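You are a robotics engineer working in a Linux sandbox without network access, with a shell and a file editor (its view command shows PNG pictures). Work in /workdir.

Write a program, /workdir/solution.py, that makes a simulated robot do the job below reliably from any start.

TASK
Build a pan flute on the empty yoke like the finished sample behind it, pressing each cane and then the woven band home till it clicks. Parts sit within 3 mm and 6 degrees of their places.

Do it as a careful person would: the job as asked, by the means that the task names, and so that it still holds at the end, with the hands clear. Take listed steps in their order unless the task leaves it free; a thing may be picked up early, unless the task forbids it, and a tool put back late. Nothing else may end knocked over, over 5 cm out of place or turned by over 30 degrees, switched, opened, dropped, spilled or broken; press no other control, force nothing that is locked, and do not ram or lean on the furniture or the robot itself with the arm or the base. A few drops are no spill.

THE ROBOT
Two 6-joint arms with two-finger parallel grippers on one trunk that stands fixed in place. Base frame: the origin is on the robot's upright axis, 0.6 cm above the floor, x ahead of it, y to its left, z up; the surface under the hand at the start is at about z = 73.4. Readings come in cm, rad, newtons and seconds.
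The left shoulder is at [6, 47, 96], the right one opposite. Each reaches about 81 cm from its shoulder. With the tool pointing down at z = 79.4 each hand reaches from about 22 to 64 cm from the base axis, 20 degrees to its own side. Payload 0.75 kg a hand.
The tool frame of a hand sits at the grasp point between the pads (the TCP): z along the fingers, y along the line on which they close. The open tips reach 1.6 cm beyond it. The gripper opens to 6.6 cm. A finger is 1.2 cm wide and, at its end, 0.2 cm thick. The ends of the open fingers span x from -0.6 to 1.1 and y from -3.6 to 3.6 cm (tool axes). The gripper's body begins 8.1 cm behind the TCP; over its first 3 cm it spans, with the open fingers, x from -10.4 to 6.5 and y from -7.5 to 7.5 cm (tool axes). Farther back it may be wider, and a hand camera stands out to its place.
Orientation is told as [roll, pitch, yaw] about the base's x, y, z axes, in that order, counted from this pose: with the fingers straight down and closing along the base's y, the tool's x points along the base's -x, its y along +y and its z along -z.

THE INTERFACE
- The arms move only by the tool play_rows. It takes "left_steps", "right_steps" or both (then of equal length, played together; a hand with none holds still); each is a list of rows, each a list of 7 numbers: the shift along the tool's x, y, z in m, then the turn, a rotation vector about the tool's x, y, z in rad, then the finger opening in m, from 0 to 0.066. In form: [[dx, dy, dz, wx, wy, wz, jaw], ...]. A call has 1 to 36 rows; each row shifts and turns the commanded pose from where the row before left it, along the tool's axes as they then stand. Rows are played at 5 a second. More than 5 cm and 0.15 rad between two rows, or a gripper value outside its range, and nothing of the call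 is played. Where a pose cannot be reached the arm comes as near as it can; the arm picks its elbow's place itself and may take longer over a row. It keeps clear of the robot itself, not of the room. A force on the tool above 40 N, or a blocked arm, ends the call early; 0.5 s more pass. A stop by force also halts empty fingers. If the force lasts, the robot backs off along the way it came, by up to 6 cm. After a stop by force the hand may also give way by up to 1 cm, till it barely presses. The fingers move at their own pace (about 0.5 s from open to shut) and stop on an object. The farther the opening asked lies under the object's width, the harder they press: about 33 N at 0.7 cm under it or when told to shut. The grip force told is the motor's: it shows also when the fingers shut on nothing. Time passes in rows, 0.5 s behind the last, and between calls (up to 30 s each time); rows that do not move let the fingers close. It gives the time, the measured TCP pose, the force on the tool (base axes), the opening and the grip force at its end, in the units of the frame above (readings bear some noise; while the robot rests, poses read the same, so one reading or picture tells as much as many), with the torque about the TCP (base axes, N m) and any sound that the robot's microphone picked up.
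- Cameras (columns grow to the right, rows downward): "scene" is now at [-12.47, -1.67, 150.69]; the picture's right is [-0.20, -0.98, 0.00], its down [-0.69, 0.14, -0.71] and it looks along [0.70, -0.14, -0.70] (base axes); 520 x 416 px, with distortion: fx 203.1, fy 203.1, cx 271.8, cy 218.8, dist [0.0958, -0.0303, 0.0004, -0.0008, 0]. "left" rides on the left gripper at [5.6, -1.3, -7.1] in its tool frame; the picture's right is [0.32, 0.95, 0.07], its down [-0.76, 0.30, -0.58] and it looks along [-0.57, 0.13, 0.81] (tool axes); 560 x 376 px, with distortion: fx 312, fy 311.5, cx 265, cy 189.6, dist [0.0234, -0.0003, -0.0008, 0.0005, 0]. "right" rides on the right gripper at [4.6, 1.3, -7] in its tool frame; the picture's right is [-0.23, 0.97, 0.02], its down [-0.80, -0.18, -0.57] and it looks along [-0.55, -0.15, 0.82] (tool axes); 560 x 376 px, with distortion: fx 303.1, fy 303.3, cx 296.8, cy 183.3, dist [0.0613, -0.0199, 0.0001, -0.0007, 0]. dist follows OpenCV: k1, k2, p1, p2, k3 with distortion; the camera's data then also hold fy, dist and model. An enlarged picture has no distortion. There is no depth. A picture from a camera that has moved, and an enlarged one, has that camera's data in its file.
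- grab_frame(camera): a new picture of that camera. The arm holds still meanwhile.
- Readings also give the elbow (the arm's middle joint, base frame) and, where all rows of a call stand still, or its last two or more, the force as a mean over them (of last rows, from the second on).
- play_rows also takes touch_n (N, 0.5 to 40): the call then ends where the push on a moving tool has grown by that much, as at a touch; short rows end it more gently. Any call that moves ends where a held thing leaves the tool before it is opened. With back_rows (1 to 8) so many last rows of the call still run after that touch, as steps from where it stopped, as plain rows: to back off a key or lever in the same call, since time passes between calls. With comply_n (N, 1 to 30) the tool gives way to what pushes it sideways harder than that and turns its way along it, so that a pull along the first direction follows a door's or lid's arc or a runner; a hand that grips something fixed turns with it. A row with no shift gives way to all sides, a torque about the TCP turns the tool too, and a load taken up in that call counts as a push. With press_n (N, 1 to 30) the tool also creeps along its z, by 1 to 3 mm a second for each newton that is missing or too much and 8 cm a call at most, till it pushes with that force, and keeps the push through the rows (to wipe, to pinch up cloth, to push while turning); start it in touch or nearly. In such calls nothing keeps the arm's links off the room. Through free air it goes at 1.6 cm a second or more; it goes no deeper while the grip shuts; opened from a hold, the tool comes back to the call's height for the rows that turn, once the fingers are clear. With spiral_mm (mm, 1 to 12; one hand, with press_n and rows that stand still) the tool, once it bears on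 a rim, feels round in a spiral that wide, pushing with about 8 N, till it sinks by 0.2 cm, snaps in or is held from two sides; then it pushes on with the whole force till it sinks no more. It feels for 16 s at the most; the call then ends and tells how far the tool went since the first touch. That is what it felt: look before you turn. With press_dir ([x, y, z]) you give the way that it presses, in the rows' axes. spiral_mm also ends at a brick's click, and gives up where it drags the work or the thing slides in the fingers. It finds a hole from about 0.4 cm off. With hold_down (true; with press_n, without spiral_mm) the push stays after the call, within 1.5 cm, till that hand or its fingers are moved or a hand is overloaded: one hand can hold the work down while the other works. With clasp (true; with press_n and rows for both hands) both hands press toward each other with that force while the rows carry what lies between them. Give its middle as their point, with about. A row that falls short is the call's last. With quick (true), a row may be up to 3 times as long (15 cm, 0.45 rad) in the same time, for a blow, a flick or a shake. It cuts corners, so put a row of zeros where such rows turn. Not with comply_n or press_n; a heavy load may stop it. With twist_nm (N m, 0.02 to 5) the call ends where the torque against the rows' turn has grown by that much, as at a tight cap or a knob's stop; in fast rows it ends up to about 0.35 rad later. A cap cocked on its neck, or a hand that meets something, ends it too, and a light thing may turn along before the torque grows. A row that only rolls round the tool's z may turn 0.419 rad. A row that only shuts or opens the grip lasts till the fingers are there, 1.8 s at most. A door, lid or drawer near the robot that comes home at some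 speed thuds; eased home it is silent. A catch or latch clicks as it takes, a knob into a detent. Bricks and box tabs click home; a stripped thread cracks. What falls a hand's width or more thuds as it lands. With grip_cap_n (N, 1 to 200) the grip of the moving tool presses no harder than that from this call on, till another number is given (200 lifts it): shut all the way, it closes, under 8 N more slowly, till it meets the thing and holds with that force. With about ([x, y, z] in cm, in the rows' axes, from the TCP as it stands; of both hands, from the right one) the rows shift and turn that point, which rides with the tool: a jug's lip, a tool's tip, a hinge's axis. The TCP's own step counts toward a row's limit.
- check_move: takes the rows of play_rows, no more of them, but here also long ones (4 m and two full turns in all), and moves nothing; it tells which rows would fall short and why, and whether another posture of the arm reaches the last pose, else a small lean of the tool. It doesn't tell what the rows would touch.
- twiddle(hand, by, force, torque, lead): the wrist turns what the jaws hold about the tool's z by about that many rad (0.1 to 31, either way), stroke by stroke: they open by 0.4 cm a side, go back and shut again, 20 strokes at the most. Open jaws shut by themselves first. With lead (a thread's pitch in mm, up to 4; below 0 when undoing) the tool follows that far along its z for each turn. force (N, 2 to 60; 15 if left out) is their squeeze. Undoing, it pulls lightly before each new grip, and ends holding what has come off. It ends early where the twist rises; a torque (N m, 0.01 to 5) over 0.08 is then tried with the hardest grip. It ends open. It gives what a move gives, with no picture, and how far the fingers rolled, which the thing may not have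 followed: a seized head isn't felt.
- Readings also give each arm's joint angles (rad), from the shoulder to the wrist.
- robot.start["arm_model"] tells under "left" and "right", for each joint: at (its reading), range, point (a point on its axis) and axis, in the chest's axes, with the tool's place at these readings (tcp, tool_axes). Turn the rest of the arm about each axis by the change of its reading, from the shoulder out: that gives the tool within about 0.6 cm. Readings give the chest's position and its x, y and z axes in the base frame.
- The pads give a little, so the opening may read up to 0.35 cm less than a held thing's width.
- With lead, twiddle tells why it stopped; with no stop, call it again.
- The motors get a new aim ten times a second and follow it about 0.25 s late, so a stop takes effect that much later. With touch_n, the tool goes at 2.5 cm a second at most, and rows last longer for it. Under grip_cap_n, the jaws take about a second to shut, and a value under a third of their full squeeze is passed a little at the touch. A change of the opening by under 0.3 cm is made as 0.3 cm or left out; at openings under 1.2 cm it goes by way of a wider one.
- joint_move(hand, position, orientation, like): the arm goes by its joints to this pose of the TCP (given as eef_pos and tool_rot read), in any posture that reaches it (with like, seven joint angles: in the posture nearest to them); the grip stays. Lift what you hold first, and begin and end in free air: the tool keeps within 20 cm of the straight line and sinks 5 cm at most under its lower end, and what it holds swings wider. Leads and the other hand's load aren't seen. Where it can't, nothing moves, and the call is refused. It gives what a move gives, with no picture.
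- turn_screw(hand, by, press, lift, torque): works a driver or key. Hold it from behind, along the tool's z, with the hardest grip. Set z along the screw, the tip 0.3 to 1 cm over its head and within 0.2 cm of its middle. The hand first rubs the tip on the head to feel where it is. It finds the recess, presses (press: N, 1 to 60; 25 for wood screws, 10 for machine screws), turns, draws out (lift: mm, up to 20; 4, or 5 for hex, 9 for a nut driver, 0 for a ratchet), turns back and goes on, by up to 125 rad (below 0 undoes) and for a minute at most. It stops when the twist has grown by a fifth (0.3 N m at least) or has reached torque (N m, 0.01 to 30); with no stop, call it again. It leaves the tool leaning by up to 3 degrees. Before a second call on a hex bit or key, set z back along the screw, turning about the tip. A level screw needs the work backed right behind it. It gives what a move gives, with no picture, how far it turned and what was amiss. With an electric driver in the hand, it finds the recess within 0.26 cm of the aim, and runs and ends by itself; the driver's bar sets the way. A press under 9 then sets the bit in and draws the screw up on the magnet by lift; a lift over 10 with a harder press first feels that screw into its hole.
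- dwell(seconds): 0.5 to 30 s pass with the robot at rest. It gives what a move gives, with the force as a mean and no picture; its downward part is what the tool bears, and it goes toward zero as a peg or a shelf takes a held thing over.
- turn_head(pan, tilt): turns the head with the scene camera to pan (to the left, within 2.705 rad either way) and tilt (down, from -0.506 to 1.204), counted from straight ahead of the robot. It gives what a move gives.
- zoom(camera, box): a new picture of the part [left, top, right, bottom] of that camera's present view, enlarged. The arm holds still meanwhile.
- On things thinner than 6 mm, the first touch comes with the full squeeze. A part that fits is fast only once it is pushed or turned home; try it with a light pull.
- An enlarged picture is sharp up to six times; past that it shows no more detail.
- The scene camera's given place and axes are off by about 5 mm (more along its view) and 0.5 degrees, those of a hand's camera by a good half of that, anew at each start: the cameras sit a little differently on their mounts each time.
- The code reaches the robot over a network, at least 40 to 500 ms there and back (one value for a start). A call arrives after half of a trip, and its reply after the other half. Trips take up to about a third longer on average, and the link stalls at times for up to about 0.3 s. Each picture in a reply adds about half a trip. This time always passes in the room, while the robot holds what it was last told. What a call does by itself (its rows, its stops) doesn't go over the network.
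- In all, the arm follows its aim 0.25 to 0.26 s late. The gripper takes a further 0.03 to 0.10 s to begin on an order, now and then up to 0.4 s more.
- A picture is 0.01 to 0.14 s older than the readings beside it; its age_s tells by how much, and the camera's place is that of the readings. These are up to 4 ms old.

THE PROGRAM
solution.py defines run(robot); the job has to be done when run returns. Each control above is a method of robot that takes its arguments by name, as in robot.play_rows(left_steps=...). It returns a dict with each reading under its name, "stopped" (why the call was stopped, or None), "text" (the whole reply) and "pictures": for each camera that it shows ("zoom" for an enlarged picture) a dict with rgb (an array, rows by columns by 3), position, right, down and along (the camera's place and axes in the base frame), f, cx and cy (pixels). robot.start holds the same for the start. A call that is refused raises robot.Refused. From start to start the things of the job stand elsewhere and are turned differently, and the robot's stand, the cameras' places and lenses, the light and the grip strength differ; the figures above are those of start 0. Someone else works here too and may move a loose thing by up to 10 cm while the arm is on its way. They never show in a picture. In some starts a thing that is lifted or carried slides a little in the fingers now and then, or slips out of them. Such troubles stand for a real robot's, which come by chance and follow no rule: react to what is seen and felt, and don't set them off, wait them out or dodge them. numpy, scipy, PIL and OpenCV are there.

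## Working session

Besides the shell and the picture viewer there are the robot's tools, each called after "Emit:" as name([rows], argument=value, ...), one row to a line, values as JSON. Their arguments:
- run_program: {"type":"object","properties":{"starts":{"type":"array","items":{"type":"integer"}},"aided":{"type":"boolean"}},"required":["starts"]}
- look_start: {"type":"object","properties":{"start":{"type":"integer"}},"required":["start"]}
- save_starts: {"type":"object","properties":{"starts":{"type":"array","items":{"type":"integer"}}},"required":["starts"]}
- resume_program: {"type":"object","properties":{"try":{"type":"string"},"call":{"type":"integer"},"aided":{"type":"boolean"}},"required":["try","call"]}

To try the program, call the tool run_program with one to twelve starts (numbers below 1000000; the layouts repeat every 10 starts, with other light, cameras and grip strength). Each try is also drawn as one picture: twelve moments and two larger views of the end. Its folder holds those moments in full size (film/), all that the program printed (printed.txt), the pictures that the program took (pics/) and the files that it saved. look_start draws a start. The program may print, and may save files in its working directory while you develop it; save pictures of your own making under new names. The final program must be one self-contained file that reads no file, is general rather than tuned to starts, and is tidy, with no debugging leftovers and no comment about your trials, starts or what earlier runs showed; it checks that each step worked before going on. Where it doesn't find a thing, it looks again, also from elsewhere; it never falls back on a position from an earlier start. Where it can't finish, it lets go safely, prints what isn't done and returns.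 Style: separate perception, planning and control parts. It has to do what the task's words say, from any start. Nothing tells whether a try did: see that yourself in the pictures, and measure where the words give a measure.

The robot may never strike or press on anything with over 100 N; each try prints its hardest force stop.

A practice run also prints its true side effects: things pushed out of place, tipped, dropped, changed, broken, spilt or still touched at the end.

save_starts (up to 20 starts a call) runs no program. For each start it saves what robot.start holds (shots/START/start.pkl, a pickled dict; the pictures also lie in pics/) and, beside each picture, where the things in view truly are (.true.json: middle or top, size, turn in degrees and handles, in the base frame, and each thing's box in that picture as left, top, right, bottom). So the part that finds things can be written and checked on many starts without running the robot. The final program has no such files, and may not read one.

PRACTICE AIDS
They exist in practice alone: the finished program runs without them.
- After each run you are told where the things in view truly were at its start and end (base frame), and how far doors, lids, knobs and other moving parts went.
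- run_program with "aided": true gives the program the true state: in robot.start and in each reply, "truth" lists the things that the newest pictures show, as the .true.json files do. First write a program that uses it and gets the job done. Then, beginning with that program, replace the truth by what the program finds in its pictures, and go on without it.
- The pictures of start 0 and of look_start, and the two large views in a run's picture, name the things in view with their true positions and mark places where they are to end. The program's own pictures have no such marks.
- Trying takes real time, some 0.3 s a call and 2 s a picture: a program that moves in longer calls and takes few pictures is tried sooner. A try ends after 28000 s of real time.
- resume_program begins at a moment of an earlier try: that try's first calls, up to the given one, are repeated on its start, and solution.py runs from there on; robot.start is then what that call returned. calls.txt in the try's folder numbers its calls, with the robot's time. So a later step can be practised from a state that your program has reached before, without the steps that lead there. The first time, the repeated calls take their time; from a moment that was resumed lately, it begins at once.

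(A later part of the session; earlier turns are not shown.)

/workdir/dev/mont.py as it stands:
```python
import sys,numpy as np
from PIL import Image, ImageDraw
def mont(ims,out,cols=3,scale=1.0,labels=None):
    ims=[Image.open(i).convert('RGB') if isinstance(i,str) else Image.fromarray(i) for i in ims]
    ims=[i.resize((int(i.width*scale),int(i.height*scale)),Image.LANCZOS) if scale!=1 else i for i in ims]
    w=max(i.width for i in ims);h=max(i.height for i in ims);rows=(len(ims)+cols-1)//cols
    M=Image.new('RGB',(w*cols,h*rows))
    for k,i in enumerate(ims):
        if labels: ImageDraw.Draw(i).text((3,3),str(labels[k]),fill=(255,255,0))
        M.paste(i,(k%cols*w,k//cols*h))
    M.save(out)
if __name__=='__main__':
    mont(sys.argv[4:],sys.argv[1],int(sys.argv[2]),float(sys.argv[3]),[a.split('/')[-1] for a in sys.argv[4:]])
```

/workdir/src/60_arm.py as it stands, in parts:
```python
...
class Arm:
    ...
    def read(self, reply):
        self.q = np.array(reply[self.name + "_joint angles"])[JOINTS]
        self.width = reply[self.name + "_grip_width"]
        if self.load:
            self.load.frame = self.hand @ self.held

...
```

Emit:
run_program(starts=[2,7,9,25,10,11,13,14,16,18], aided=true)

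```text
start 2: the program ran to its end; ended at 579 s after 348 calls; force stops 0; side effects: flute cane is still touched; flute cane is still touched; picture: runs/020_start2/film.png
truly, at the start (base frame, cm): red-banded cane middle [53.9, 7.0, 82.2], turned -88.0 degrees; orange-banded cane middle [55.8, -44.3, 81.3], turned -88.0 degrees; yellow-banded cane middle [53.5, 17.4, 80.5], turned -88.0 degrees; green-banded cane middle [54.1, 1.8, 80.1], turned -88.0 degrees; teal-banded cane middle [55.6, -39.1, 79.5], turned -88.0 degrees; blue-banded cane middle [56.0, -49.5, 78.9], turned -88.0 degrees; purple-banded cane middle [53.7, 12.2, 78.3], turned -88.0 degrees; woven band middle [35.0, -27.3, 74.3], turned -77.0 degrees; flute yoke middle [53.8, -17.4, 78.2], turned -88.0 degrees
truly, at the end (base frame, cm): red-banded cane middle [58.6, -15.7, 83.5], turned 136.0 degrees; orange-banded cane middle [57.9, -18.0, 83.1], turned -99.0 degrees; yellow-banded cane middle [57.1, -20.3, 82.9], turned -9.0 degrees; green-banded cane middle [56.5, -22.4, 82.9], turned -32.0 degrees; teal-banded cane middle [55.8, -24.4, 83.2], turned 46.0 degrees; blue-banded cane middle [55.1, -26.6, 82.6], turned -103.0 degrees; purple-banded cane middle [54.5, -28.5, 82.5], turned -2.0 degrees; woven band middle [56.5, -22.1, 82.3], turned -107.0 degrees; flute yoke middle [56.4, -22.4, 80.5], turned -107.0 degrees; finished sample flute middle [82.8, -16.3, 91.6], turned -88.0 degrees
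se Trouble(f"the {part.name} is not where it was")
<run_path>.Trouble: the band is not where it was

start 7: the program ran to its end; ended at 830 s after 450 calls; force stops 0; side effects: flute cane is still touched; flute band is still touched; picture: runs/020_start7/film.png
truly, at the start (base frame, cm): red-banded cane middle [54.0, 7.9, 83.4], turned -88.0 degrees; orange-banded cane middle [55.4, -38.3, 82.5], turned -88.0 degrees; yellow-banded cane middle [54.1, 2.7, 81.7], turned -88.0 degrees; green-banded cane middle [55.8, -48.7, 81.3], turned -88.0 degrees; teal-banded cane middle [53.8, 13.1, 80.6], turned -88.0 degrees; blue-banded cane middle [55.6, -43.5, 80.0], turned -88.0 degrees; purple-banded cane middle [53.6, 18.3, 79.5], turned -88.0 degrees; woven band middle [45.4, -26.0, 75.4], turned -88.0 degrees; flute yoke middle [53.7, -16.5, 79.3], turned -88.0 degrees
truly, at the end (base frame, cm): red-banded cane middle [59.6, -16.3, 82.7], turned 126.0 degrees; orange-banded cane middle [58.4, -18.5, 82.6], turned 48.0 degrees; yellow-banded cane middle [57.3, -20.6, 82.6], turned -42.0 degrees; green-banded cane middle [56.5, -22.1, 84.5], turned -103.0 degrees; teal-banded cane middle [55.4, -24.2, 84.1], turned -127.0 degrees; blue-banded cane middle [54.3, -26.5, 83.1], turned 42.0 degrees; purple-banded cane middle [53.4, -28.3, 83.3], turned -134.0 degrees; woven band middle [56.6, -22.0, 83.6], turned -117.0 degrees; flute yoke middle [56.1, -22.9, 80.6], turned -117.0 degrees; finished sample flute middle [82.7, -15.6, 92.8], turned -88.0 degrees
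se Trouble(f"the {part.name} is not where it was")
<run_path>.Trouble: the band is not where it was

start 9: the program ran to its end; ended at 380 s after 170 calls; force stops 0; side effects: flute cane is still touched; picture: runs/020_start9/film.png
truly, at the start (base frame, cm): red-banded cane middle [60.4, -27.7, 82.7], turned -87.0 degrees; orange-banded cane middle [57.4, 23.7, 81.8], turned -87.0 degrees; yellow-banded cane middle [60.7, -32.8, 81.0], turned -87.0 degrees; green-banded cane middle [56.8, 34.0, 80.6], turned -87.0 degrees; teal-banded cane middle [57.1, 28.8, 80.0], turned -87.0 degrees; blue-banded cane middle [57.7, 18.5, 79.4], turned -87.0 degrees; purple-banded cane middle [60.1, -22.5, 78.8], turned -87.0 degrees; woven band middle [49.6, -25.1, 74.8], turned -88.0 degrees
truly, at the end (base frame, cm): red-banded cane middle [57.4, 5.6, 83.1], turned 23.0 degrees; orange-banded cane middle [57.5, 3.3, 82.2], turned 151.0 degrees; yellow-banded cane middle [60.8, -32.8, 82.2], turned -90.0 degrees; blue-banded cane middle [57.7, 18.5, 79.4], turned -87.0 degrees; purple-banded cane middle [60.1, -22.5, 78.8], turned -87.0 degrees; woven band middle [49.6, -25.1, 74.8], turned -88.0 degrees; flute yoke middle [57.8, -0.7, 78.7], turned -87.0 degrees; finished sample flute middle [86.7, 0.9, 92.1], turned -87.0 degrees
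ft
    raise Trouble(f"the {self.load.name} is stuck")
<run_path>.Trouble: the yellow cane is stuck

start 25: the program ran to its end; ended at 660 s after 289 calls; force stops 0; side effects: flute cane is still touched; picture: runs/020_start25/film.png
truly, at the start (base frame, cm): red-banded cane middle [61.5, 30.1, 82.2], turned -90.0 degrees; orange-banded cane middle [61.5, 40.5, 81.3], turned -90.0 degrees; yellow-banded cane middle [61.5, 35.3, 80.5], turned -90.0 degrees; green-banded cane middle [61.5, 45.7, 80.1], turned -90.0 degrees; teal-banded cane middle [61.7, -16.1, 79.5], turned -90.0 degrees; blue-banded cane middle [61.7, -10.9, 78.9], turned -90.0 degrees; purple-banded cane middle [61.7, -21.3, 78.3], turned -90.0 degrees; woven band middle [39.3, -3.1, 74.3], turned -131.0 degrees
truly, at the end (base frame, cm): red-banded cane middle [61.5, 30.1, 82.2], turned -90.0 degrees; orange-banded cane middle [61.6, 40.5, 82.6], turned -92.0 degrees; yellow-banded cane middle [60.6, 12.7, 80.9], turned -160.0 degrees; green-banded cane middle [60.6, 10.5, 80.5], turned -97.0 degrees; teal-banded cane middle [60.6, 8.4, 79.9], turned 167.0 degrees; blue-banded cane middle [60.6, 6.3, 79.3], turned 24.0 degrees; purple-banded cane middle [60.6, 4.4, 78.7], turned -43.0 degrees; woven band middle [39.3, -3.1, 74.3], turned -131.0 degrees; flute yoke middle [60.6, 11.0, 78.2], turned -90.0 degrees; finished sample flute middle [89.6, 11.0, 91.6], turned -90.0 degrees
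ft
    raise Trouble(f"the {self.load.name} is stuck")
<run_path>.Trouble: the orange cane is stuck

start 10: the program ran to its end; ended at 607 s after 351 calls; force stops 0; side effects: none; picture: runs/020_start10/film.png
truly, at the start (base frame, cm): red-banded cane middle [52.4, 9.4, 81.9], turned -91.0 degrees; orange-banded cane middle [52.5, 19.8, 81.0], turned -91.0 degrees; yellow-banded cane middle [52.0, -36.8, 80.2], turned -91.0 degrees; green-banded cane middle [51.9, -42.0, 79.8], turned -91.0 degrees; teal-banded cane middle [52.5, 14.6, 79.1], turned -91.0 degrees; blue-banded cane middle [51.9, -47.2, 78.5], turned -91.0 degrees; purple-banded cane middle [52.4, 4.2, 78.0], turned -91.0 degrees; woven band middle [34.4, -28.9, 73.9], turned 87.0 degrees; flute yoke middle [51.2, -15.0, 77.8], turned -91.0 degrees
truly, at the end (base frame, cm): red-banded cane middle [51.2, -8.6, 82.3], turned -50.0 degrees; orange-banded cane middle [51.2, -11.0, 81.4], turned 16.0 degrees; yellow-banded cane middle [51.2, -13.2, 80.6], turned 72.0 degrees; green-banded cane middle [51.2, -15.4, 80.2], turned 76.0 degrees; teal-banded cane middle [51.2, -17.6, 79.5], turned -106.0 degrees; blue-banded cane middle [51.2, -19.6, 78.9], turned 90.0 degrees; purple-banded cane middle [51.1, -21.6, 78.4], turned -46.0 degrees; woven band middle [51.2, -15.0, 79.2], turned -90.0 degrees; flute yoke middle [51.2, -15.0, 77.8], turned -90.0 degrees; finished sample flute middle [80.2, -15.3, 91.3], turned -91.0 degrees

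start 11: the program ran to its end; ended at 586 s after 346 calls; force stops 0; side effects: none; picture: runs/020_start11/film.png
truly, at the start (base frame, cm): red-banded cane middle [54.2, -40.6, 83.1], turned -89.0 degrees; orange-banded cane middle [53.0, 10.8, 82.2], turned -89.0 degrees; yellow-banded cane middle [52.7, 21.2, 81.4], turned -89.0 degrees; green-banded cane middle [54.1, -35.4, 81.0], turned -89.0 degrees; teal-banded cane middle [53.1, 5.6, 80.4], turned -89.0 degrees; blue-banded cane middle [52.9, 16.0, 79.8], turned -89.0 degrees; purple-banded cane middle [54.3, -45.8, 79.2], turned -89.0 degrees; woven band middle [41.9, -25.1, 75.2], turned -70.0 degrees; flute yoke middle [52.6, -13.6, 79.1], turned -89.0 degrees; comb frame middle [54.1, 90.0, 80.2], turned -89.0 degrees; foundation frame middle [54.0, 95.0, 80.2], turned -89.0 degrees; crown board middle [36.2, 97.0, 75.6], turned -89.0 degrees; comb frame middle [53.9, 100.0, 80.2], turned -89.0 degrees
truly, at the end (base frame, cm): red-banded cane middle [51.9, -7.5, 84.4], turned -85.0 degrees; orange-banded cane middle [52.0, -9.8, 83.4], turned -76.0 degrees; yellow-banded cane middle [52.1, -12.1, 82.5], turned 8.0 degrees; green-banded cane middle [52.2, -14.2, 82.0], turned 77.0 degrees; teal-banded cane middle [52.4, -16.3, 81.2], turned -38.0 degrees; blue-banded cane middle [52.5, -18.3, 80.5], turned 13.0 degrees; purple-banded cane middle [52.6, -20.3, 79.9], turned 65.0 degrees; woven band middle [52.3, -13.7, 81.2], turned -89.0 degrees; flute yoke middle [52.5, -13.6, 79.7], turned -89.0 degrees; finished sample flute middle [81.6, -12.9, 92.5], turned -89.0 degrees
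ped in row 5 (right hand): the held thing left the tool; the commanded pose is now the measured one

start 13: the program ran to its end; ended at 550 s after 298 calls; force stops 0; side effects: flute cane is still touched; picture: runs/020_start13/film.png
truly, at the start (base frame, cm): red-banded cane middle [54.1, -19.5, 83.3], turned -90.0 degrees; orange-banded cane middle [53.8, 26.7, 82.4], turned -90.0 degrees; yellow-banded cane middle [53.8, 37.1, 81.6], turned -90.0 degrees; green-banded cane middle [54.1, -24.7, 81.2], turned -90.0 degrees; teal-banded cane middle [53.9, 21.5, 80.5], turned -90.0 degrees; blue-banded cane middle [53.8, 31.9, 79.9], turned -90.0 degrees; purple-banded cane middle [54.1, -29.9, 79.4], turned -90.0 degrees; woven band middle [42.4, -23.7, 75.3], turned -90.0 degrees; flute yoke middle [53.0, 2.3, 79.2], turned -90.0 degrees
truly, at the end (base frame, cm): red-banded cane middle [54.1, -19.5, 84.3], turned -93.0 degrees; orange-banded cane middle [52.9, 6.2, 82.8], turned -76.0 degrees; yellow-banded cane middle [52.9, 3.9, 82.0], turned -72.0 degrees; green-banded cane middle [52.9, 1.7, 81.6], turned -49.0 degrees; teal-banded cane middle [52.9, -0.4, 80.9], turned 148.0 degrees; blue-banded cane middle [52.9, -2.4, 80.3], turned -168.0 degrees; purple-banded cane middle [53.0, -4.4, 79.8], turned -53.0 degrees; woven band middle [42.4, -23.7, 75.3], turned -90.0 degrees; flute yoke middle [52.9, 2.2, 79.2], turned -90.0 degrees; finished sample flute middle [82.0, 2.4, 92.7], turned -90.0 degrees
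 lift
    raise Trouble(f"the {self.load.name} is stuck")
<run_path>.Trouble: the red cane is stuck

start 14: the program ran to its end; ended at 185 s after 78 calls; force stops 0; side effects: flute cane is still touched; picture: runs/020_start14/film.png
truly, at the start (base frame, cm): red-banded cane middle [61.7, -31.5, 82.0], turned -89.0 degrees; orange-banded cane middle [60.8, 19.9, 81.1], turned -89.0 degrees; yellow-banded cane middle [61.7, -36.7, 80.3], turned -89.0 degrees; green-banded cane middle [61.0, 9.5, 79.9], turned -89.0 degrees; teal-banded cane middle [60.9, 14.7, 79.3], turned -89.0 degrees; blue-banded cane middle [61.8, -41.8, 78.7], turned -89.0 degrees; purple-banded cane middle [60.8, 25.1, 78.1], turned -89.0 degrees; woven band middle [50.7, -22.6, 74.1], turned -53.0 degrees
truly, at the end (base frame, cm): red-banded cane middle [61.7, -31.4, 82.8], turned -85.0 degrees; orange-banded cane middle [60.8, 19.9, 81.1], turned -89.0 degrees; yellow-banded cane middle [61.7, -36.7, 80.3], turned -89.0 degrees; green-banded cane middle [61.0, 9.5, 79.9], turned -89.0 degrees; teal-banded cane middle [60.9, 14.7, 79.3], turned -89.0 degrees; blue-banded cane middle [61.8, -41.8, 78.7], turned -89.0 degrees; purple-banded cane middle [60.8, 25.1, 78.1], turned -89.0 degrees; woven band middle [50.7, -22.6, 74.1], turned -53.0 degrees; flute yoke middle [60.3, -9.7, 78.0], turned -89.0 degrees; finished sample flute middle [89.3, -9.2, 91.4], turned -89.0 degrees
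 lift
    raise Trouble(f"the {self.load.name} is stuck")
<run_path>.Trouble: the red cane is stuck

start 16: the program ran to its end; ended at 16 s after 14 calls; force stops 0; side effects: none; picture: runs/020_start16/film.png
truly, at the start (base frame, cm): red-banded cane middle [57.1, 15.9, 82.1], turned -88.0 degrees; orange-banded cane middle [58.6, -35.5, 81.2], turned -88.0 degrees; yellow-banded cane middle [56.9, 21.1, 80.4], turned -88.0 degrees; green-banded cane middle [58.4, -30.3, 80.0], turned -88.0 degrees; teal-banded cane middle [57.2, 10.7, 79.4], turned -88.0 degrees; blue-banded cane middle [56.8, 26.1, 78.8], turned -86.0 degrees; purple-banded cane middle [58.7, -40.7, 78.2], turned -88.0 degrees; woven band middle [49.7, -28.7, 74.2], turned -102.0 degrees; flute yoke middle [56.8, -8.5, 78.1], turned -88.0 degrees; comb frame middle [57.8, 95.0, 79.2], turned -88.0 degrees; crown board middle [39.9, 102.0, 74.6], turned -88.0 degrees
truly, at the end (base frame, cm): red-banded cane middle [57.1, 15.9, 82.1], turned -88.0 degrees; orange-banded cane middle [58.6, -35.5, 81.2], turned -88.0 degrees; yellow-banded cane middle [56.9, 21.1, 80.4], turned -88.0 degrees; green-banded cane middle [58.4, -30.3, 80.0], turned -88.0 degrees; teal-banded cane middle [57.2, 10.7, 79.4], turned -88.0 degrees; blue-banded cane middle [56.8, 26.1, 78.8], turned -86.0 degrees; purple-banded cane middle [58.7, -40.7, 78.2], turned -88.0 degrees; woven band middle [49.7, -28.7, 74.2], turned -102.0 degrees
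ke and its two racks were not found")
<run_path>.Trouble: the yoke and its two racks were not found

start 18: the program ran to its end; ended at 672 s after 352 calls; force stops 0; side effects: flute band is still touched; picture: runs/020_start18/film.png
truly, at the start (base frame, cm): red-banded cane middle [57.9, -39.4, 83.4], turned -85.0 degrees; orange-banded cane middle [52.3, 22.1, 82.5], turned -85.0 degrees; yellow-banded cane middle [52.8, 16.9, 81.7], turned -85.0 degrees; green-banded cane middle [57.5, -34.3, 81.3], turned -85.0 degrees; teal-banded cane middle [53.3, 11.7, 80.6], turned -85.0 degrees; blue-banded cane middle [58.4, -44.6, 80.0], turned -85.0 degrees; purple-banded cane middle [53.8, 6.6, 79.5], turned -85.0 degrees; woven band middle [42.4, -23.3, 75.4], turned -110.0 degrees; comb frame middle [49.1, 90.8, 80.4], turned -85.0 degrees; foundation frame middle [48.7, 95.8, 80.4], turned -85.0 degrees; comb frame middle [48.2, 100.8, 80.4], turned -85.0 degrees; flute yoke middle [54.5, -12.6, 79.3], turned -85.0 degrees; crown board middle [30.8, 96.7, 75.8], turned -85.0 degrees
truly, at the end (base frame, cm): red-banded cane middle [53.6, -6.3, 83.8], turned -74.0 degrees; orange-banded cane middle [53.8, -8.6, 82.9], turned -100.0 degrees; yellow-banded cane middle [54.1, -10.9, 82.1], turned -99.0 degrees; green-banded cane middle [54.3, -13.1, 81.7], turned 71.0 degrees; teal-banded cane middle [54.5, -15.2, 81.1], turned 142.0 degrees; blue-banded cane middle [54.8, -17.2, 80.5], turned 86.0 degrees; purple-banded cane middle [55.0, -19.2, 79.9], turned -19.0 degrees; woven band middle [54.1, -12.6, 84.1], turned -85.0 degrees; flute yoke middle [54.4, -12.6, 79.4], turned -85.0 degrees; finished sample flute middle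 [83.4, -10.0, 92.8], turned -85.0 degrees
line 1432, in thread
    raise Trouble("the band is caught")
<run_path>.Trouble: the band is caught
```

```bash
cd /workdir; for s in 10 2; do echo == $s; sed -n '/> thread/,$p' runs/020_start$s/dbg.txt | grep -v -e '^ ' -e '^<' -e ' fit ' -e post_h -e 'slide' | tail -n +8 | cut -c1-150; done
```

```text
== 10
[331]    WATCH mm [ 0.17  0.33 94.85] tilt [0.11 0.63] yaw 0.1 pinch [ 2.8 -0.1  1.3] f 142
[334]    WATCH mm [ 0.92  0.08 74.02] tilt [-0.41 -0.24] yaw -0.3 pinch [ 2.6 -0.   1.3] f 145
[337]    WATCH mm [ 1.2   2.2  50.01] tilt [-0.02 -1.04] yaw 0.0 pinch [ 2.6 -0.2  1.4] f 148
[340]    WATCH mm [-0.07  0.19 21.51] tilt [ 0.1  -2.18] yaw -0.1 pinch [ 2.7 -0.   1.3] f 151
[343]    WATCH mm [-0.15  3.23  3.21] tilt [-0.49 -2.02] yaw -0.2 pinch [ 2.8 -0.1  1.3] f 154
[344]    urge -9 right miss mm [ 0.02 -0.65 -1.45] deg [-0.23 -0.09  0.11] F [-6. -3.  7.] w 2.9
[345]    urge -13 right miss mm [-0.3  -0.64 -0.85] deg [-0.29  0.07  0.31] F [-6. -1. 12.] w 2.88
[346]    TEXT heard: snap
[346]    urge -17 right miss mm [-0.13 -0.28 -0.74] deg [-0.16 -0.05  0.39] F [-3. -0. 16.] w 2.9
[347]    PRESS calls 4 moved [ 0.43 -0.55 -2.84]
[347] > release right t=604
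[348]    grip right 3.7 -> 3.69 0.1
[349] > secure band  t=607
[351]    INSPECT band True [-0.23  2.03  1.08] tilt [-0.13 -4.64] f 156 clicks 8 [([51.2, -15.0, 79.2], 0, [78.4, 80.0])]
[351] SNAP end
[351] cpu 56.071299281
== 2
[329]    WATCH mm [ 0.41  1.02 94.78] tilt [-0.08 -0.05] yaw -0.1 pinch [ 2.9 -0.2  1.3] f 149
[332]    WATCH mm [ 0.66  1.05 73.93] tilt [-0.14 -0.61] yaw -0.5 pinch [ 2.8 -0.1  1.2] f 152
[335]    WATCH mm [ 0.35  0.32 52.97] tilt [ 0.04 -0.91] yaw -0.1 pinch [ 2.8 -0.1  1.2] f 155
[338]    WATCH mm [-0.03  1.38 18.68] tilt [ 0.49 -2.32] yaw 0.2 pinch [ 2.9 -0.2  1.3] f 158
[341]    WATCH mm [0.27 2.55 8.02] tilt [ 0.66 -1.76] yaw 0.0 pinch [ 2.8 -0.2  1.3] f 161
[342] > release right t=571
[343]    grip right 3.7 -> 3.7 0.0
[344] > secure band  t=574
[346]    INSPECT band False [-0.09  2.18  2.34] tilt [-0.13 -4.73] f 163 clicks 7 [([53.8, -17.3, 79.7], 0, [78.9, 80.5])]
[346] > push_home band   t=574
[346] > travel right   t=574
[347]    TEXT heard: pop
[348] ile "solution.py", line 1533, in g

[348] cpu 57.211341481
```

View /workdir/runs/020_start2/film.png

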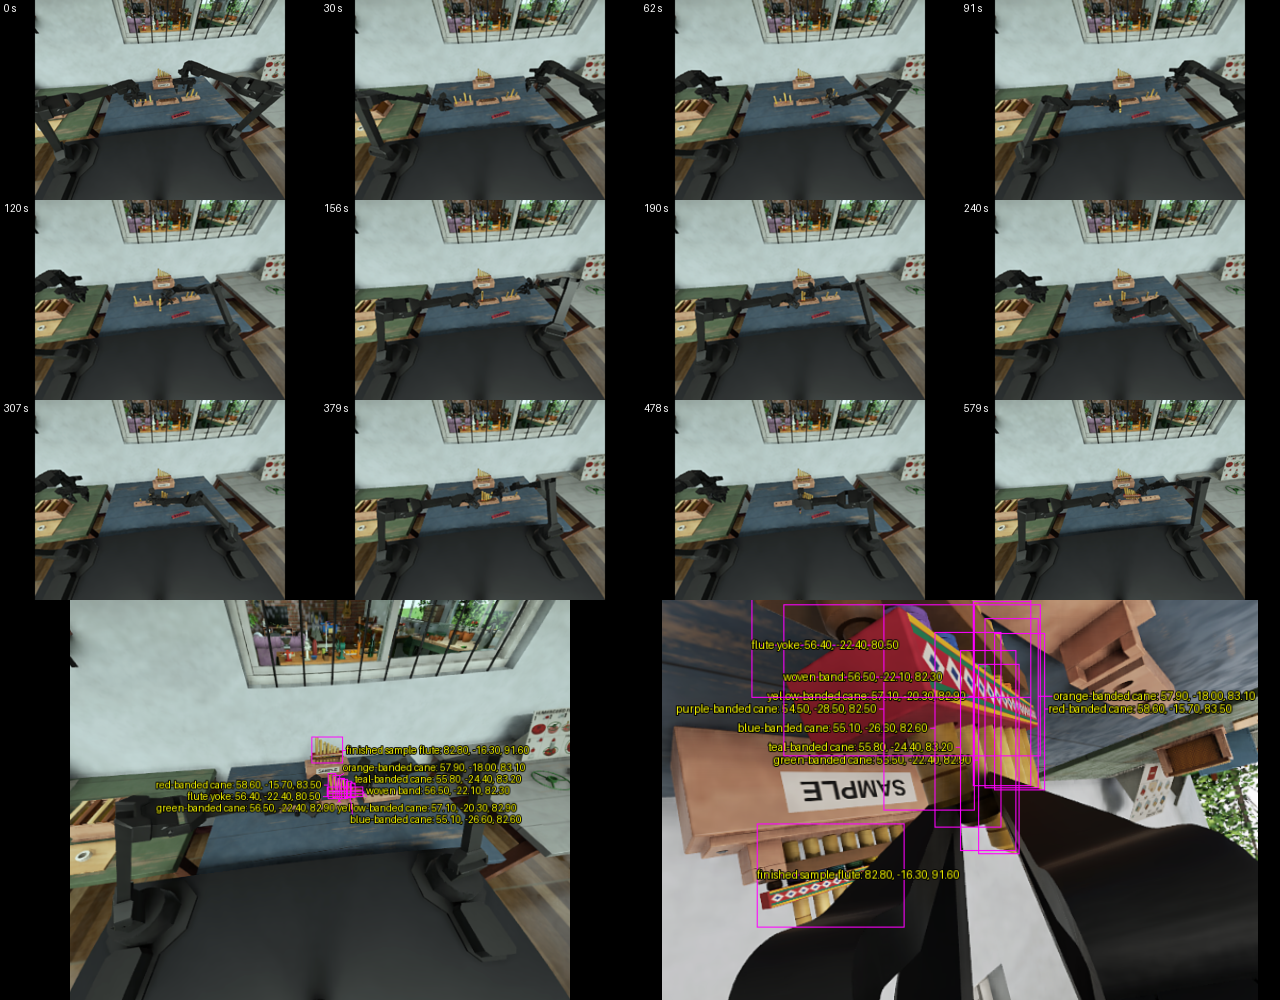

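```bash
cd /workdir && for s in 11 18 7; do echo == $s; sed -n '/> thread/,$p' runs/020_start$s/dbg.txt | grep -v -e '^ ' -e '^<' -e ' fit ' -e post_h -e travel | cut -c1-130 | sed 's/  */ /g' | head -24; done; python3 dev/mont.py /tmp/m.jpg 2 0.8 runs/020_start10/f0156_[01].jpg $(ls runs/020_start18/f0*.jpg | tail -2)
```

```text
== 11
[314] > thread band t=550
[317] WATCH mm [ 1.5 -2.51 150.37] tilt [-0.3 0.44] yaw 0.7 pinch [ 3. -0.1 1.3] f 129
[318] slide right miss mm [ 1.04 -0.06 -2.86] deg [0.03 0.03 0.21] F [2. 0. 2.] w 2.88
[320] WATCH mm [ 0.05 0.71 131.5 ] tilt [-0.1 -0.86] yaw 0.0 pinch [ 3. -0.1 1.3] f 132
[321] slide right miss mm [ 0.81 -0.37 0.37] deg [ 0.1 -0.19 -0.26] F [1. 1. 2.] w 2.88
[323] WATCH mm [ 0.79 0.81 111.46] tilt [ 0.09 -0.3 ] yaw -0.3 pinch [ 3. -0. 1.3] f 135
[324] slide right miss mm [ 0.16 -0.85 -0.52] deg [-0.1 0.36 -0.32] F [0. 0. 3.] w 2.88
[326] WATCH mm [ 0.77 1.07 95.13] tilt [0.04 0.14] yaw -0.5 pinch [ 3. -0.1 1.2] f 138
[327] slide right miss mm [ 0.45 -0.95 0.44] deg [ 0.04 -0.29 0.13] F [2. 0. 3.] w 2.88
[329] WATCH mm [ 0.69 0. 73.65] tilt [-0.06 -0.55] yaw 0.1 pinch [ 3. -0. 1.3] f 141
[330] slide right miss mm [ 0.56 0.64 -0.04] deg [ 0.16 -0.08 -0.11] F [ 1. -0. 2.] w 2.88
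[332] WATCH mm [ 0.51 1.6 50.64] tilt [-0.06 -1.07] yaw -0.3 pinch [ 2.9 -0.1 1.3] f 144
[333] slide right miss mm [ 1.26 -0.7 0.28] deg [ 0.2 -0.09 -0.17] F [-1. 0. 3.] w 2.88
[335] WATCH mm [ 0.39 1.7 19.68] tilt [ 0.23 -2.14] yaw -0.2 pinch [ 2.9 -0.1 1.4] f 147
[336] slide right miss mm [ 2.46 -0.81 6.55] deg [ 0.19 -0.38 -0.11] F [-8. -4. 5.] w 2.88
[338] WATCH mm [-0.17 1.53 9.7 ] tilt [ 0.19 -1.36] yaw -0.2 pinch [3. 0. 1.2] f 150
[339] > release right t=578
[340] grip right 3.7 -> 3.67 0.1
[341] slide right miss mm [ 0.93 -0.6 2.73] deg [-0.15 -0.36 -0.17] F [ 9. 4. -3.] w 3.67
[341] > secure band t=581
[343] INSPECT band False [-0.72 1.35 2.84] tilt [-0.07 -4.27] f 152 clicks 7 [([52.5, -13.5, 80.6], 0, [79.8, 81.4])]
[343] > push_home band t=581
[346] TEXT stopped in row 5 (right hand): the held thing left the tool; the commanded pose is now the measured one
[346] "solution.py", line 1533, in g
== 18
[331] > thread band t=643
[334] WATCH mm [ -0.28 0.61 150.2 ] tilt [ 0.25 -1.17] yaw 0.2 pinch [ 3. -0.1 1.2] f 132
[335] slide right miss mm [-0.57 0.48 -1.46] deg [ 0.18 -0.1 0.02] F [0. 0. 3.] w 2.9
[337] WATCH mm [ -1.16 0.06 133.34] tilt [ 0.24 -0.55] yaw -0.2 pinch [ 3.1 -0.1 1.2] f 135
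[338] slide right miss mm [ 1.32 -0.61 0.6 ] deg [-0.09 -0.12 -0.04] F [2. 2. 3.] w 2.87
[340] WATCH mm [ 0.93 1.57 110.14] tilt [ 0.05 -0.05] yaw 0.0 pinch [ 3.1 -0.1 1.3] f 138
[341] slide right miss mm [ 0.22 -0.14 0.37] deg [-0.16 0.15 -0.23] F [-0. -1. 1.] w 2.87
[343] WATCH mm [ 0.35 -0.03 94.33] tilt [-0.12 0.91] yaw -0.1 pinch [ 3.1 -0.1 1.4] f 141
[344] slide right miss mm [ 0.4 -0.34 2.53] deg [0.23 0.09 0.14] F [-1. -0. 3.] w 2.87
[346] WATCH mm [ 0.68 0.42 77.37] tilt [0.43 0.13] yaw 0.2 pinch [ 3. -0.2 1.3] f 144
[347] slide right miss mm [1.38 0.42 1.24] deg [ 0.08 -0.64 0.04] F [ 1. -1. 4.] w 2.87
[349] WATCH mm [ 4.21 8.21 45.72] tilt [ 0.01 -2.58] yaw 0.2 pinch [ 2.6 -0.8 2. ] f 147
[350] slide right miss mm [ 4.38 -3.48 6.69] deg [ 0.26 -1.28 -0.23] F [ 5. -2. 8.] w 2.87
[352] WATCH mm [-0.65 -1.26 34.59] tilt [-0.51 -3.63] yaw -0.3 pinch [ 3. -0.1 1.2] f 150
[352] Traceback (most recent call last):

[352] cpu 51.529803885
== 7
[413] > thread band t=788
[416] WATCH mm [ 0.02 -0.8 148.63] tilt [-0.14 -1.03] yaw 1.3 pinch [ 3.1 -0.1 1.1] f 133
[417] slide right miss mm [ 1.62 -1.4 -1.61] deg [ 0.29 -0.08 -0.32] F [-1. -0. 1.] w 2.88
[419] WATCH mm [ 0.74 1.47 133.22] tilt [ 0.13 -0.76] yaw -0.5 pinch [ 3.2 -0.1 1.1] f 136
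[420] slide right miss mm [ 0.89 -0.37 1.45] deg [ 0.14 -0.37 -0.33] F [-8. -2. -0.] w 2.88
[422] WATCH mm [ 0.52 1.64 132.13] tilt [ 0.09 -0.41] yaw -0.3 pinch [ 3.2 -0.1 1.3] f 139
[423] slide right miss mm [-0.62 -1.39 -2.42] deg [-0.24 0.3 -0.07] F [ 0. -1. 2.] w 2.88
[425] WATCH mm [ 1.22 -0.09 126.01] tilt [-0.24 0.15] yaw -0.2 pinch [ 3.2 -0.2 1.3] f 142
[426] slide right miss mm [0.94 0.83 1.48] deg [-0.12 0.12 0.26] F [ 2. -1. 2.] w 2.88
[428] WATCH mm [ -0.7 0.05 113.63] tilt [0.2 0.28] yaw 0.3 pinch [ 3.2 -0.1 1.2] f 145
[429] slide right miss mm [-0.11 0.06 -1.08] deg [ 0.24 -0.14 -0.09] F [2. 1. 2.] w 2.88
[431] WATCH mm [ 0.03 -0.17 94.58] tilt [0.8 0.7] yaw -0.1 pinch [ 3.1 -0.1 1.1] f 148
[432] slide right miss mm [ 0.2 -0.35 2.08] deg [ 0.18 -0.07 0.3 ] F [2. 1. 3.] w 2.88
[434] WATCH mm [ 0.55 0.13 75.48] tilt [0.14 0.15] yaw 0.0 pinch [ 3.1 -0.1 1.2] f 151
[435] slide right miss mm [ 0.8 -0.76 -0.79] deg [-0.11 0.24 -0.41] F [2. 0. 1.] w 2.88
[437] WATCH mm [ 1.98 2.95 47.58] tilt [-0.23 -2.33] yaw -0.2 pinch [ 3. -0.3 1.4] f 154
[438] slide right miss mm [ 2.09 -0.68 3.64] deg [-0.05 -1.09 0.08] F [-4. -3. 3.] w 2.88
[440] WATCH mm [ 0.2 2.97 25.3 ] tilt [ 0.27 -3.45] yaw 0.4 pinch [ 3. -0.3 1.3] f 157
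[441] slide right miss mm [ 3. -0.62 7.27] deg [ 0.85 -0.32 0.02] F [-10. -6. 11.] w 2.88
[443] WATCH mm [ 0.51 2.9 10.41] tilt [ 0.35 -0.97] yaw -0.1 pinch [ 3. -0.2 1.2] f 160
[444] > release right t=822
[445] grip right 3.7 -> 3.68 0.0
[446] slide right miss mm [-0.64 2.61 0.53] deg [-0.11 0.1 0.19] F [-1. 1. -4.] w 3.68
[446] > secure band t=825
```

View /tmp/m.jpg

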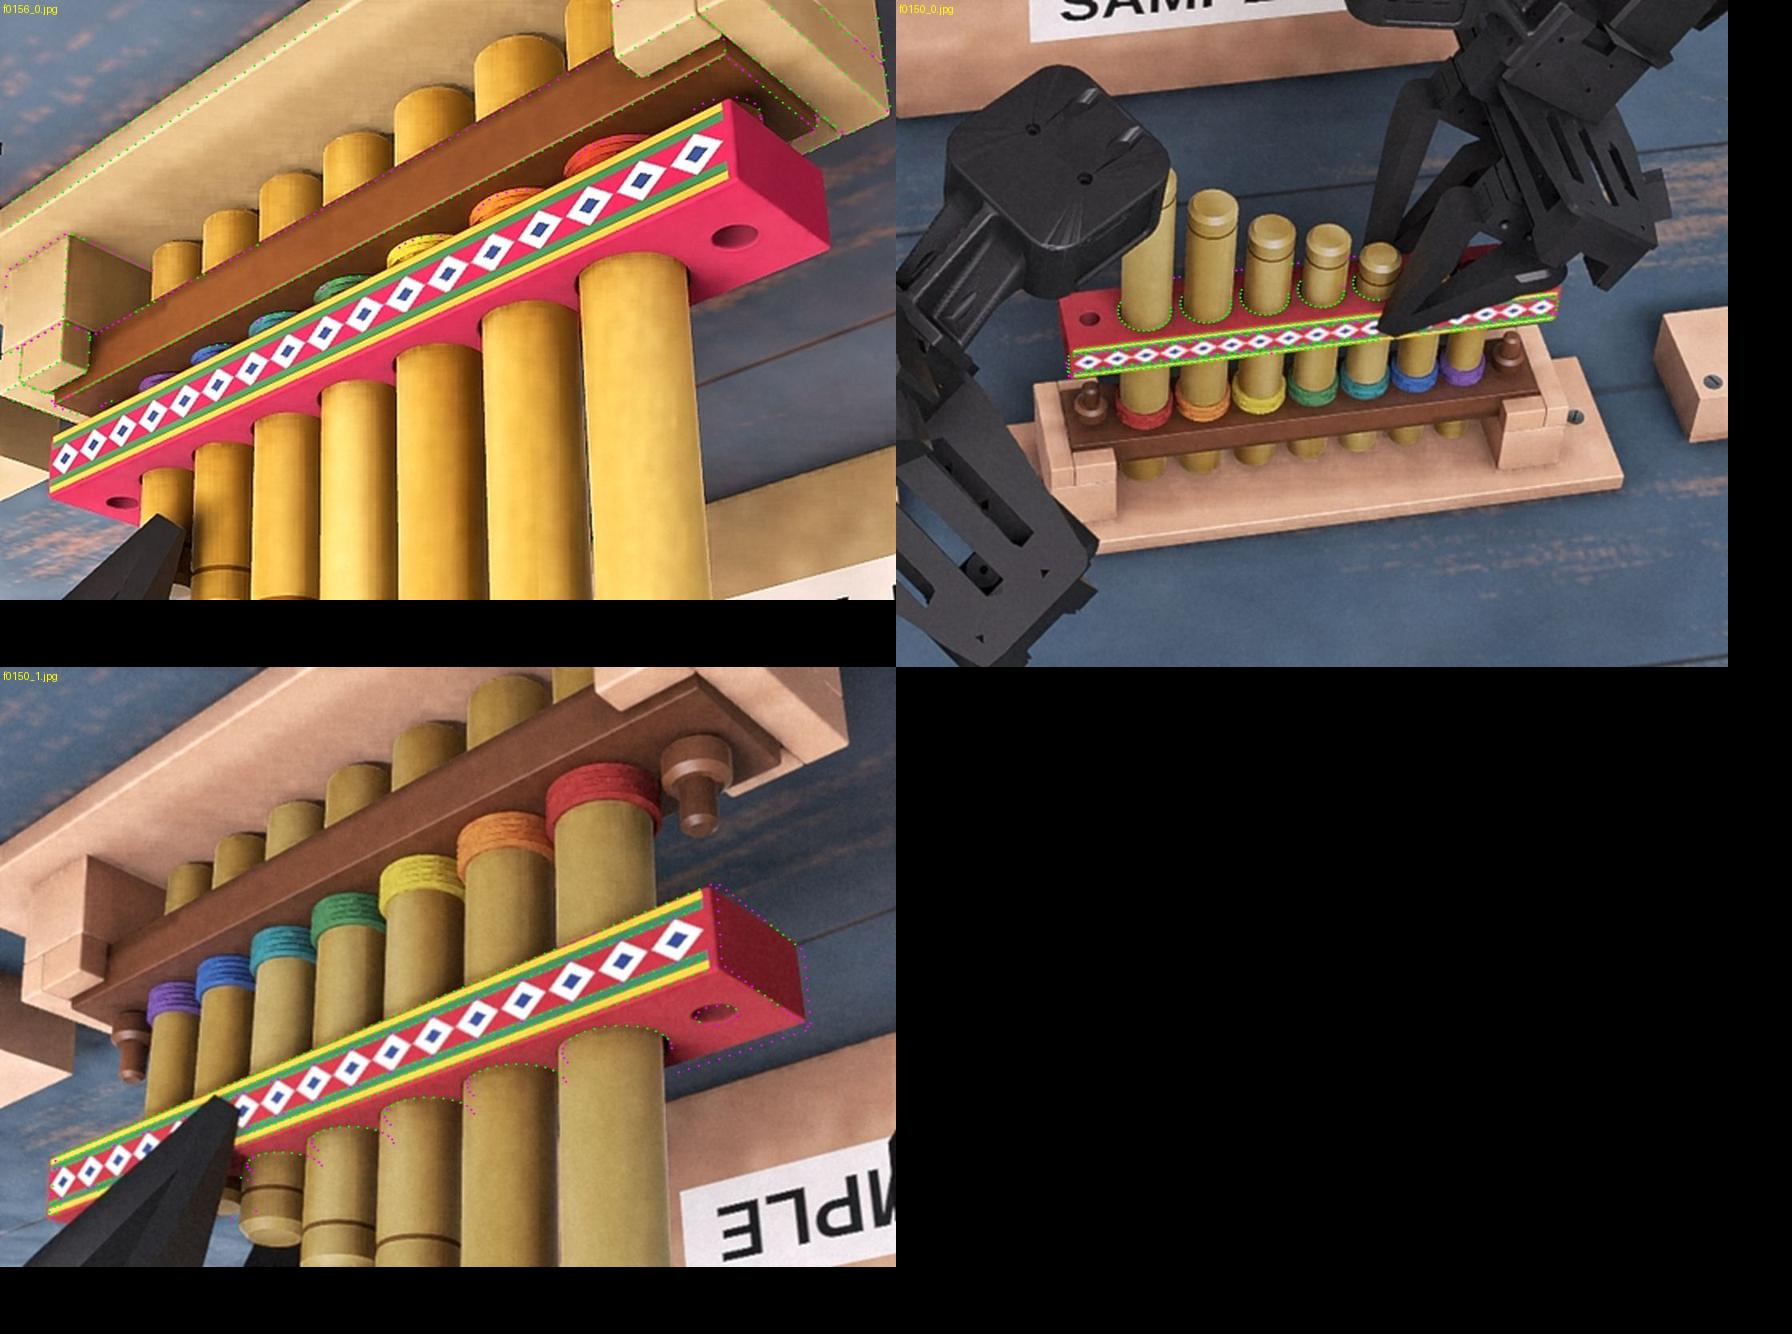

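```bash
cd /workdir
python3 - <<'E'
import re,glob
for f in sorted(glob.glob('runs/020*/dbg.txt')):
    for blk in open(f).read().split('> pick ')[1:]:
        a,n=blk.split()[:2]; u=re.findall(r'\[(\d+)\] +urge (\d+) \w+ miss mm \[(.*?)\] deg \[(.*?)\] F \[(.*?)\] w (\S+)',blk)
        if u:
            print(f[5:16],a,n,len(u),'from call',u[0][0])
            for k in sorted({0,1,4,len(u)//2,len(u)-1}&set(range(len(u)))): print('     ',k,*[' '.join(x.split())+' |' for x in u[k][1:]])
E
```

```text
020_start13 right red 39 from call 259
      0 18 | -0.45 -0.43 2.2 | -0.18 -0.1 0.24 | -6. -1. -15. | 1.72 |
      1 18 | -0.54 -0.34 0.43 | -0.12 -0.1 0.33 | -4. 0. -16. | 1.72 |
      4 26 | -0.4 0.34 1.45 | 0.29 -0.19 0.57 | -0. -1. -21. | 1.72 |
      19 34 | -0.01 0.19 0. | 1.53 1.12 0.46 | 6. -1. -26. | 1.71 |
      38 34 | 1.2 0.57 0. | 2.25 1.4 0.22 | 14. -1. -24. | 1.71 |
020_start14 right red 39 from call 39
      0 18 | -0.11 1.05 1.12 | 0.73 0.11 -0.28 | 0. -0. -17. | 1.73 |
      1 22 | -0.14 0.61 -0.59 | 0.52 0.1 -0.3 | 2. 2. -21. | 1.73 |
      4 30 | 0.14 0.52 0.14 | 0.05 -0.3 -0.46 | 1. 3. -24. | 1.73 |
      19 34 | 1.49 1.14 0. | -1.25 -0.81 -0.31 | 8. 8. -25. | 1.7 |
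      38 34 | 2.2 0.95 0. | -1.72 -0.85 -0.12 | 11. 11. -24. | 1.7 |
020_start18 left yellow 25 from call 120
      0 18 | -0.27 0.57 4.6 | 0.27 -0.64 -0.55 | -7. 2. -13. | 1.57 |
      1 18 | 0.37 0.78 1.66 | -0.09 -0.37 -0.37 | 1. -0. -13. | 1.57 |
      4 22 | 0.23 1.06 1.13 | -0.42 0.14 -0.4 | -0. 0. -18. | 1.57 |
      12 34 | 2.25 -1.5 0.88 | -1.78 1.18 -0.08 | 14. -1. -25. | 1.57 |
      24 34 | 14.01 -6.47 56.36 | -4.61 -4.04 0.49 | 2. 0. -2. | 1.57 |
020_start25 left orange 39 from call 250
      0 18 | 0.1 0.68 1.28 | 0.71 0.31 -0.47 | -6. -3. -18. | 1.66 |
      1 18 | 0.43 0.28 1.62 | 0.52 0.22 -0.62 | -6. -2. -15. | 1.66 |
      4 26 | 0.26 1.12 0.6 | -0.08 0.36 -0.55 | 3. 3. -21. | 1.66 |
      19 34 | 2. 0.34 0.59 | -1.82 0.42 -0.42 | 8. 5. -24. | 1.66 |
      38 34 | 2.81 0.38 0.06 | -2.42 0.65 -0.09 | 18. 7. -20. | 1.66 |
020_start7/ right orange 35 from call 93
      0 18 | 0.51 -0.27 1.55 | 0.24 0.04 -0.25 | -2. 0. -14. | 1.64 |
      1 18 | 0.38 0.15 0.95 | -0.08 -0.02 -0.15 | 1. 1. -14. | 1.64 |
      4 26 | 0.3 0.16 0.96 | -0.93 -0.35 -0.29 | 4. 4. -19. | 1.64 |
      17 34 | 2.44 0.17 0.38 | -2.95 -0.46 0.15 | 13. 10. -25. | 1.64 |
      34 34 | 12. 2.59 44.97 | -1.37 -5.23 0.48 | 1. 1. -3. | 1.64 |
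020_start7/ right green 37 from call 202
      0 18 | -0.53 0.29 1.94 | -0.56 0.05 -0.03 | -4. 2. -17. | 1.48 |
      1 18 | -0.77 0.5 0.92 | -0.41 0.04 0.17 | -0. 1. -14. | 1.48 |
      4 22 | -0.22 0.23 0.95 | 0.4 -0.16 0.18 | 0. -2. -18. | 1.48 |
      18 34 | 1.59 -0.03 0.51 | 2.57 0.17 -0.17 | 12. -6. -24. | 1.48 |
      36 34 | 10.39 1.19 44.55 | 1.99 -4.8 -0.27 | 3. -2. -2. | 1.48 |
020_start9/ right yellow 39 from call 131
      0 18 | -1. 0.07 2.84 | 0.53 0.07 0.04 | -2. -4. -16. | 1.56 |
      1 18 | -1.09 -0.07 0.11 | 0.5 0.06 0. | 0. -1. -16. | 1.56 |
      4 26 | -0.87 0.48 0.74 | 0.15 -0.19 -0.26 | 2. 1. -22. | 1.56 |
      19 34 | -0.14 0.87 0.51 | -1.46 -0.87 -0.39 | 9. 9. -28. | 1.56 |
      38 34 | 1.24 0.88 0.53 | -2.13 -1.13 -0.37 | 11. 10. -27. | 1.56 |
```

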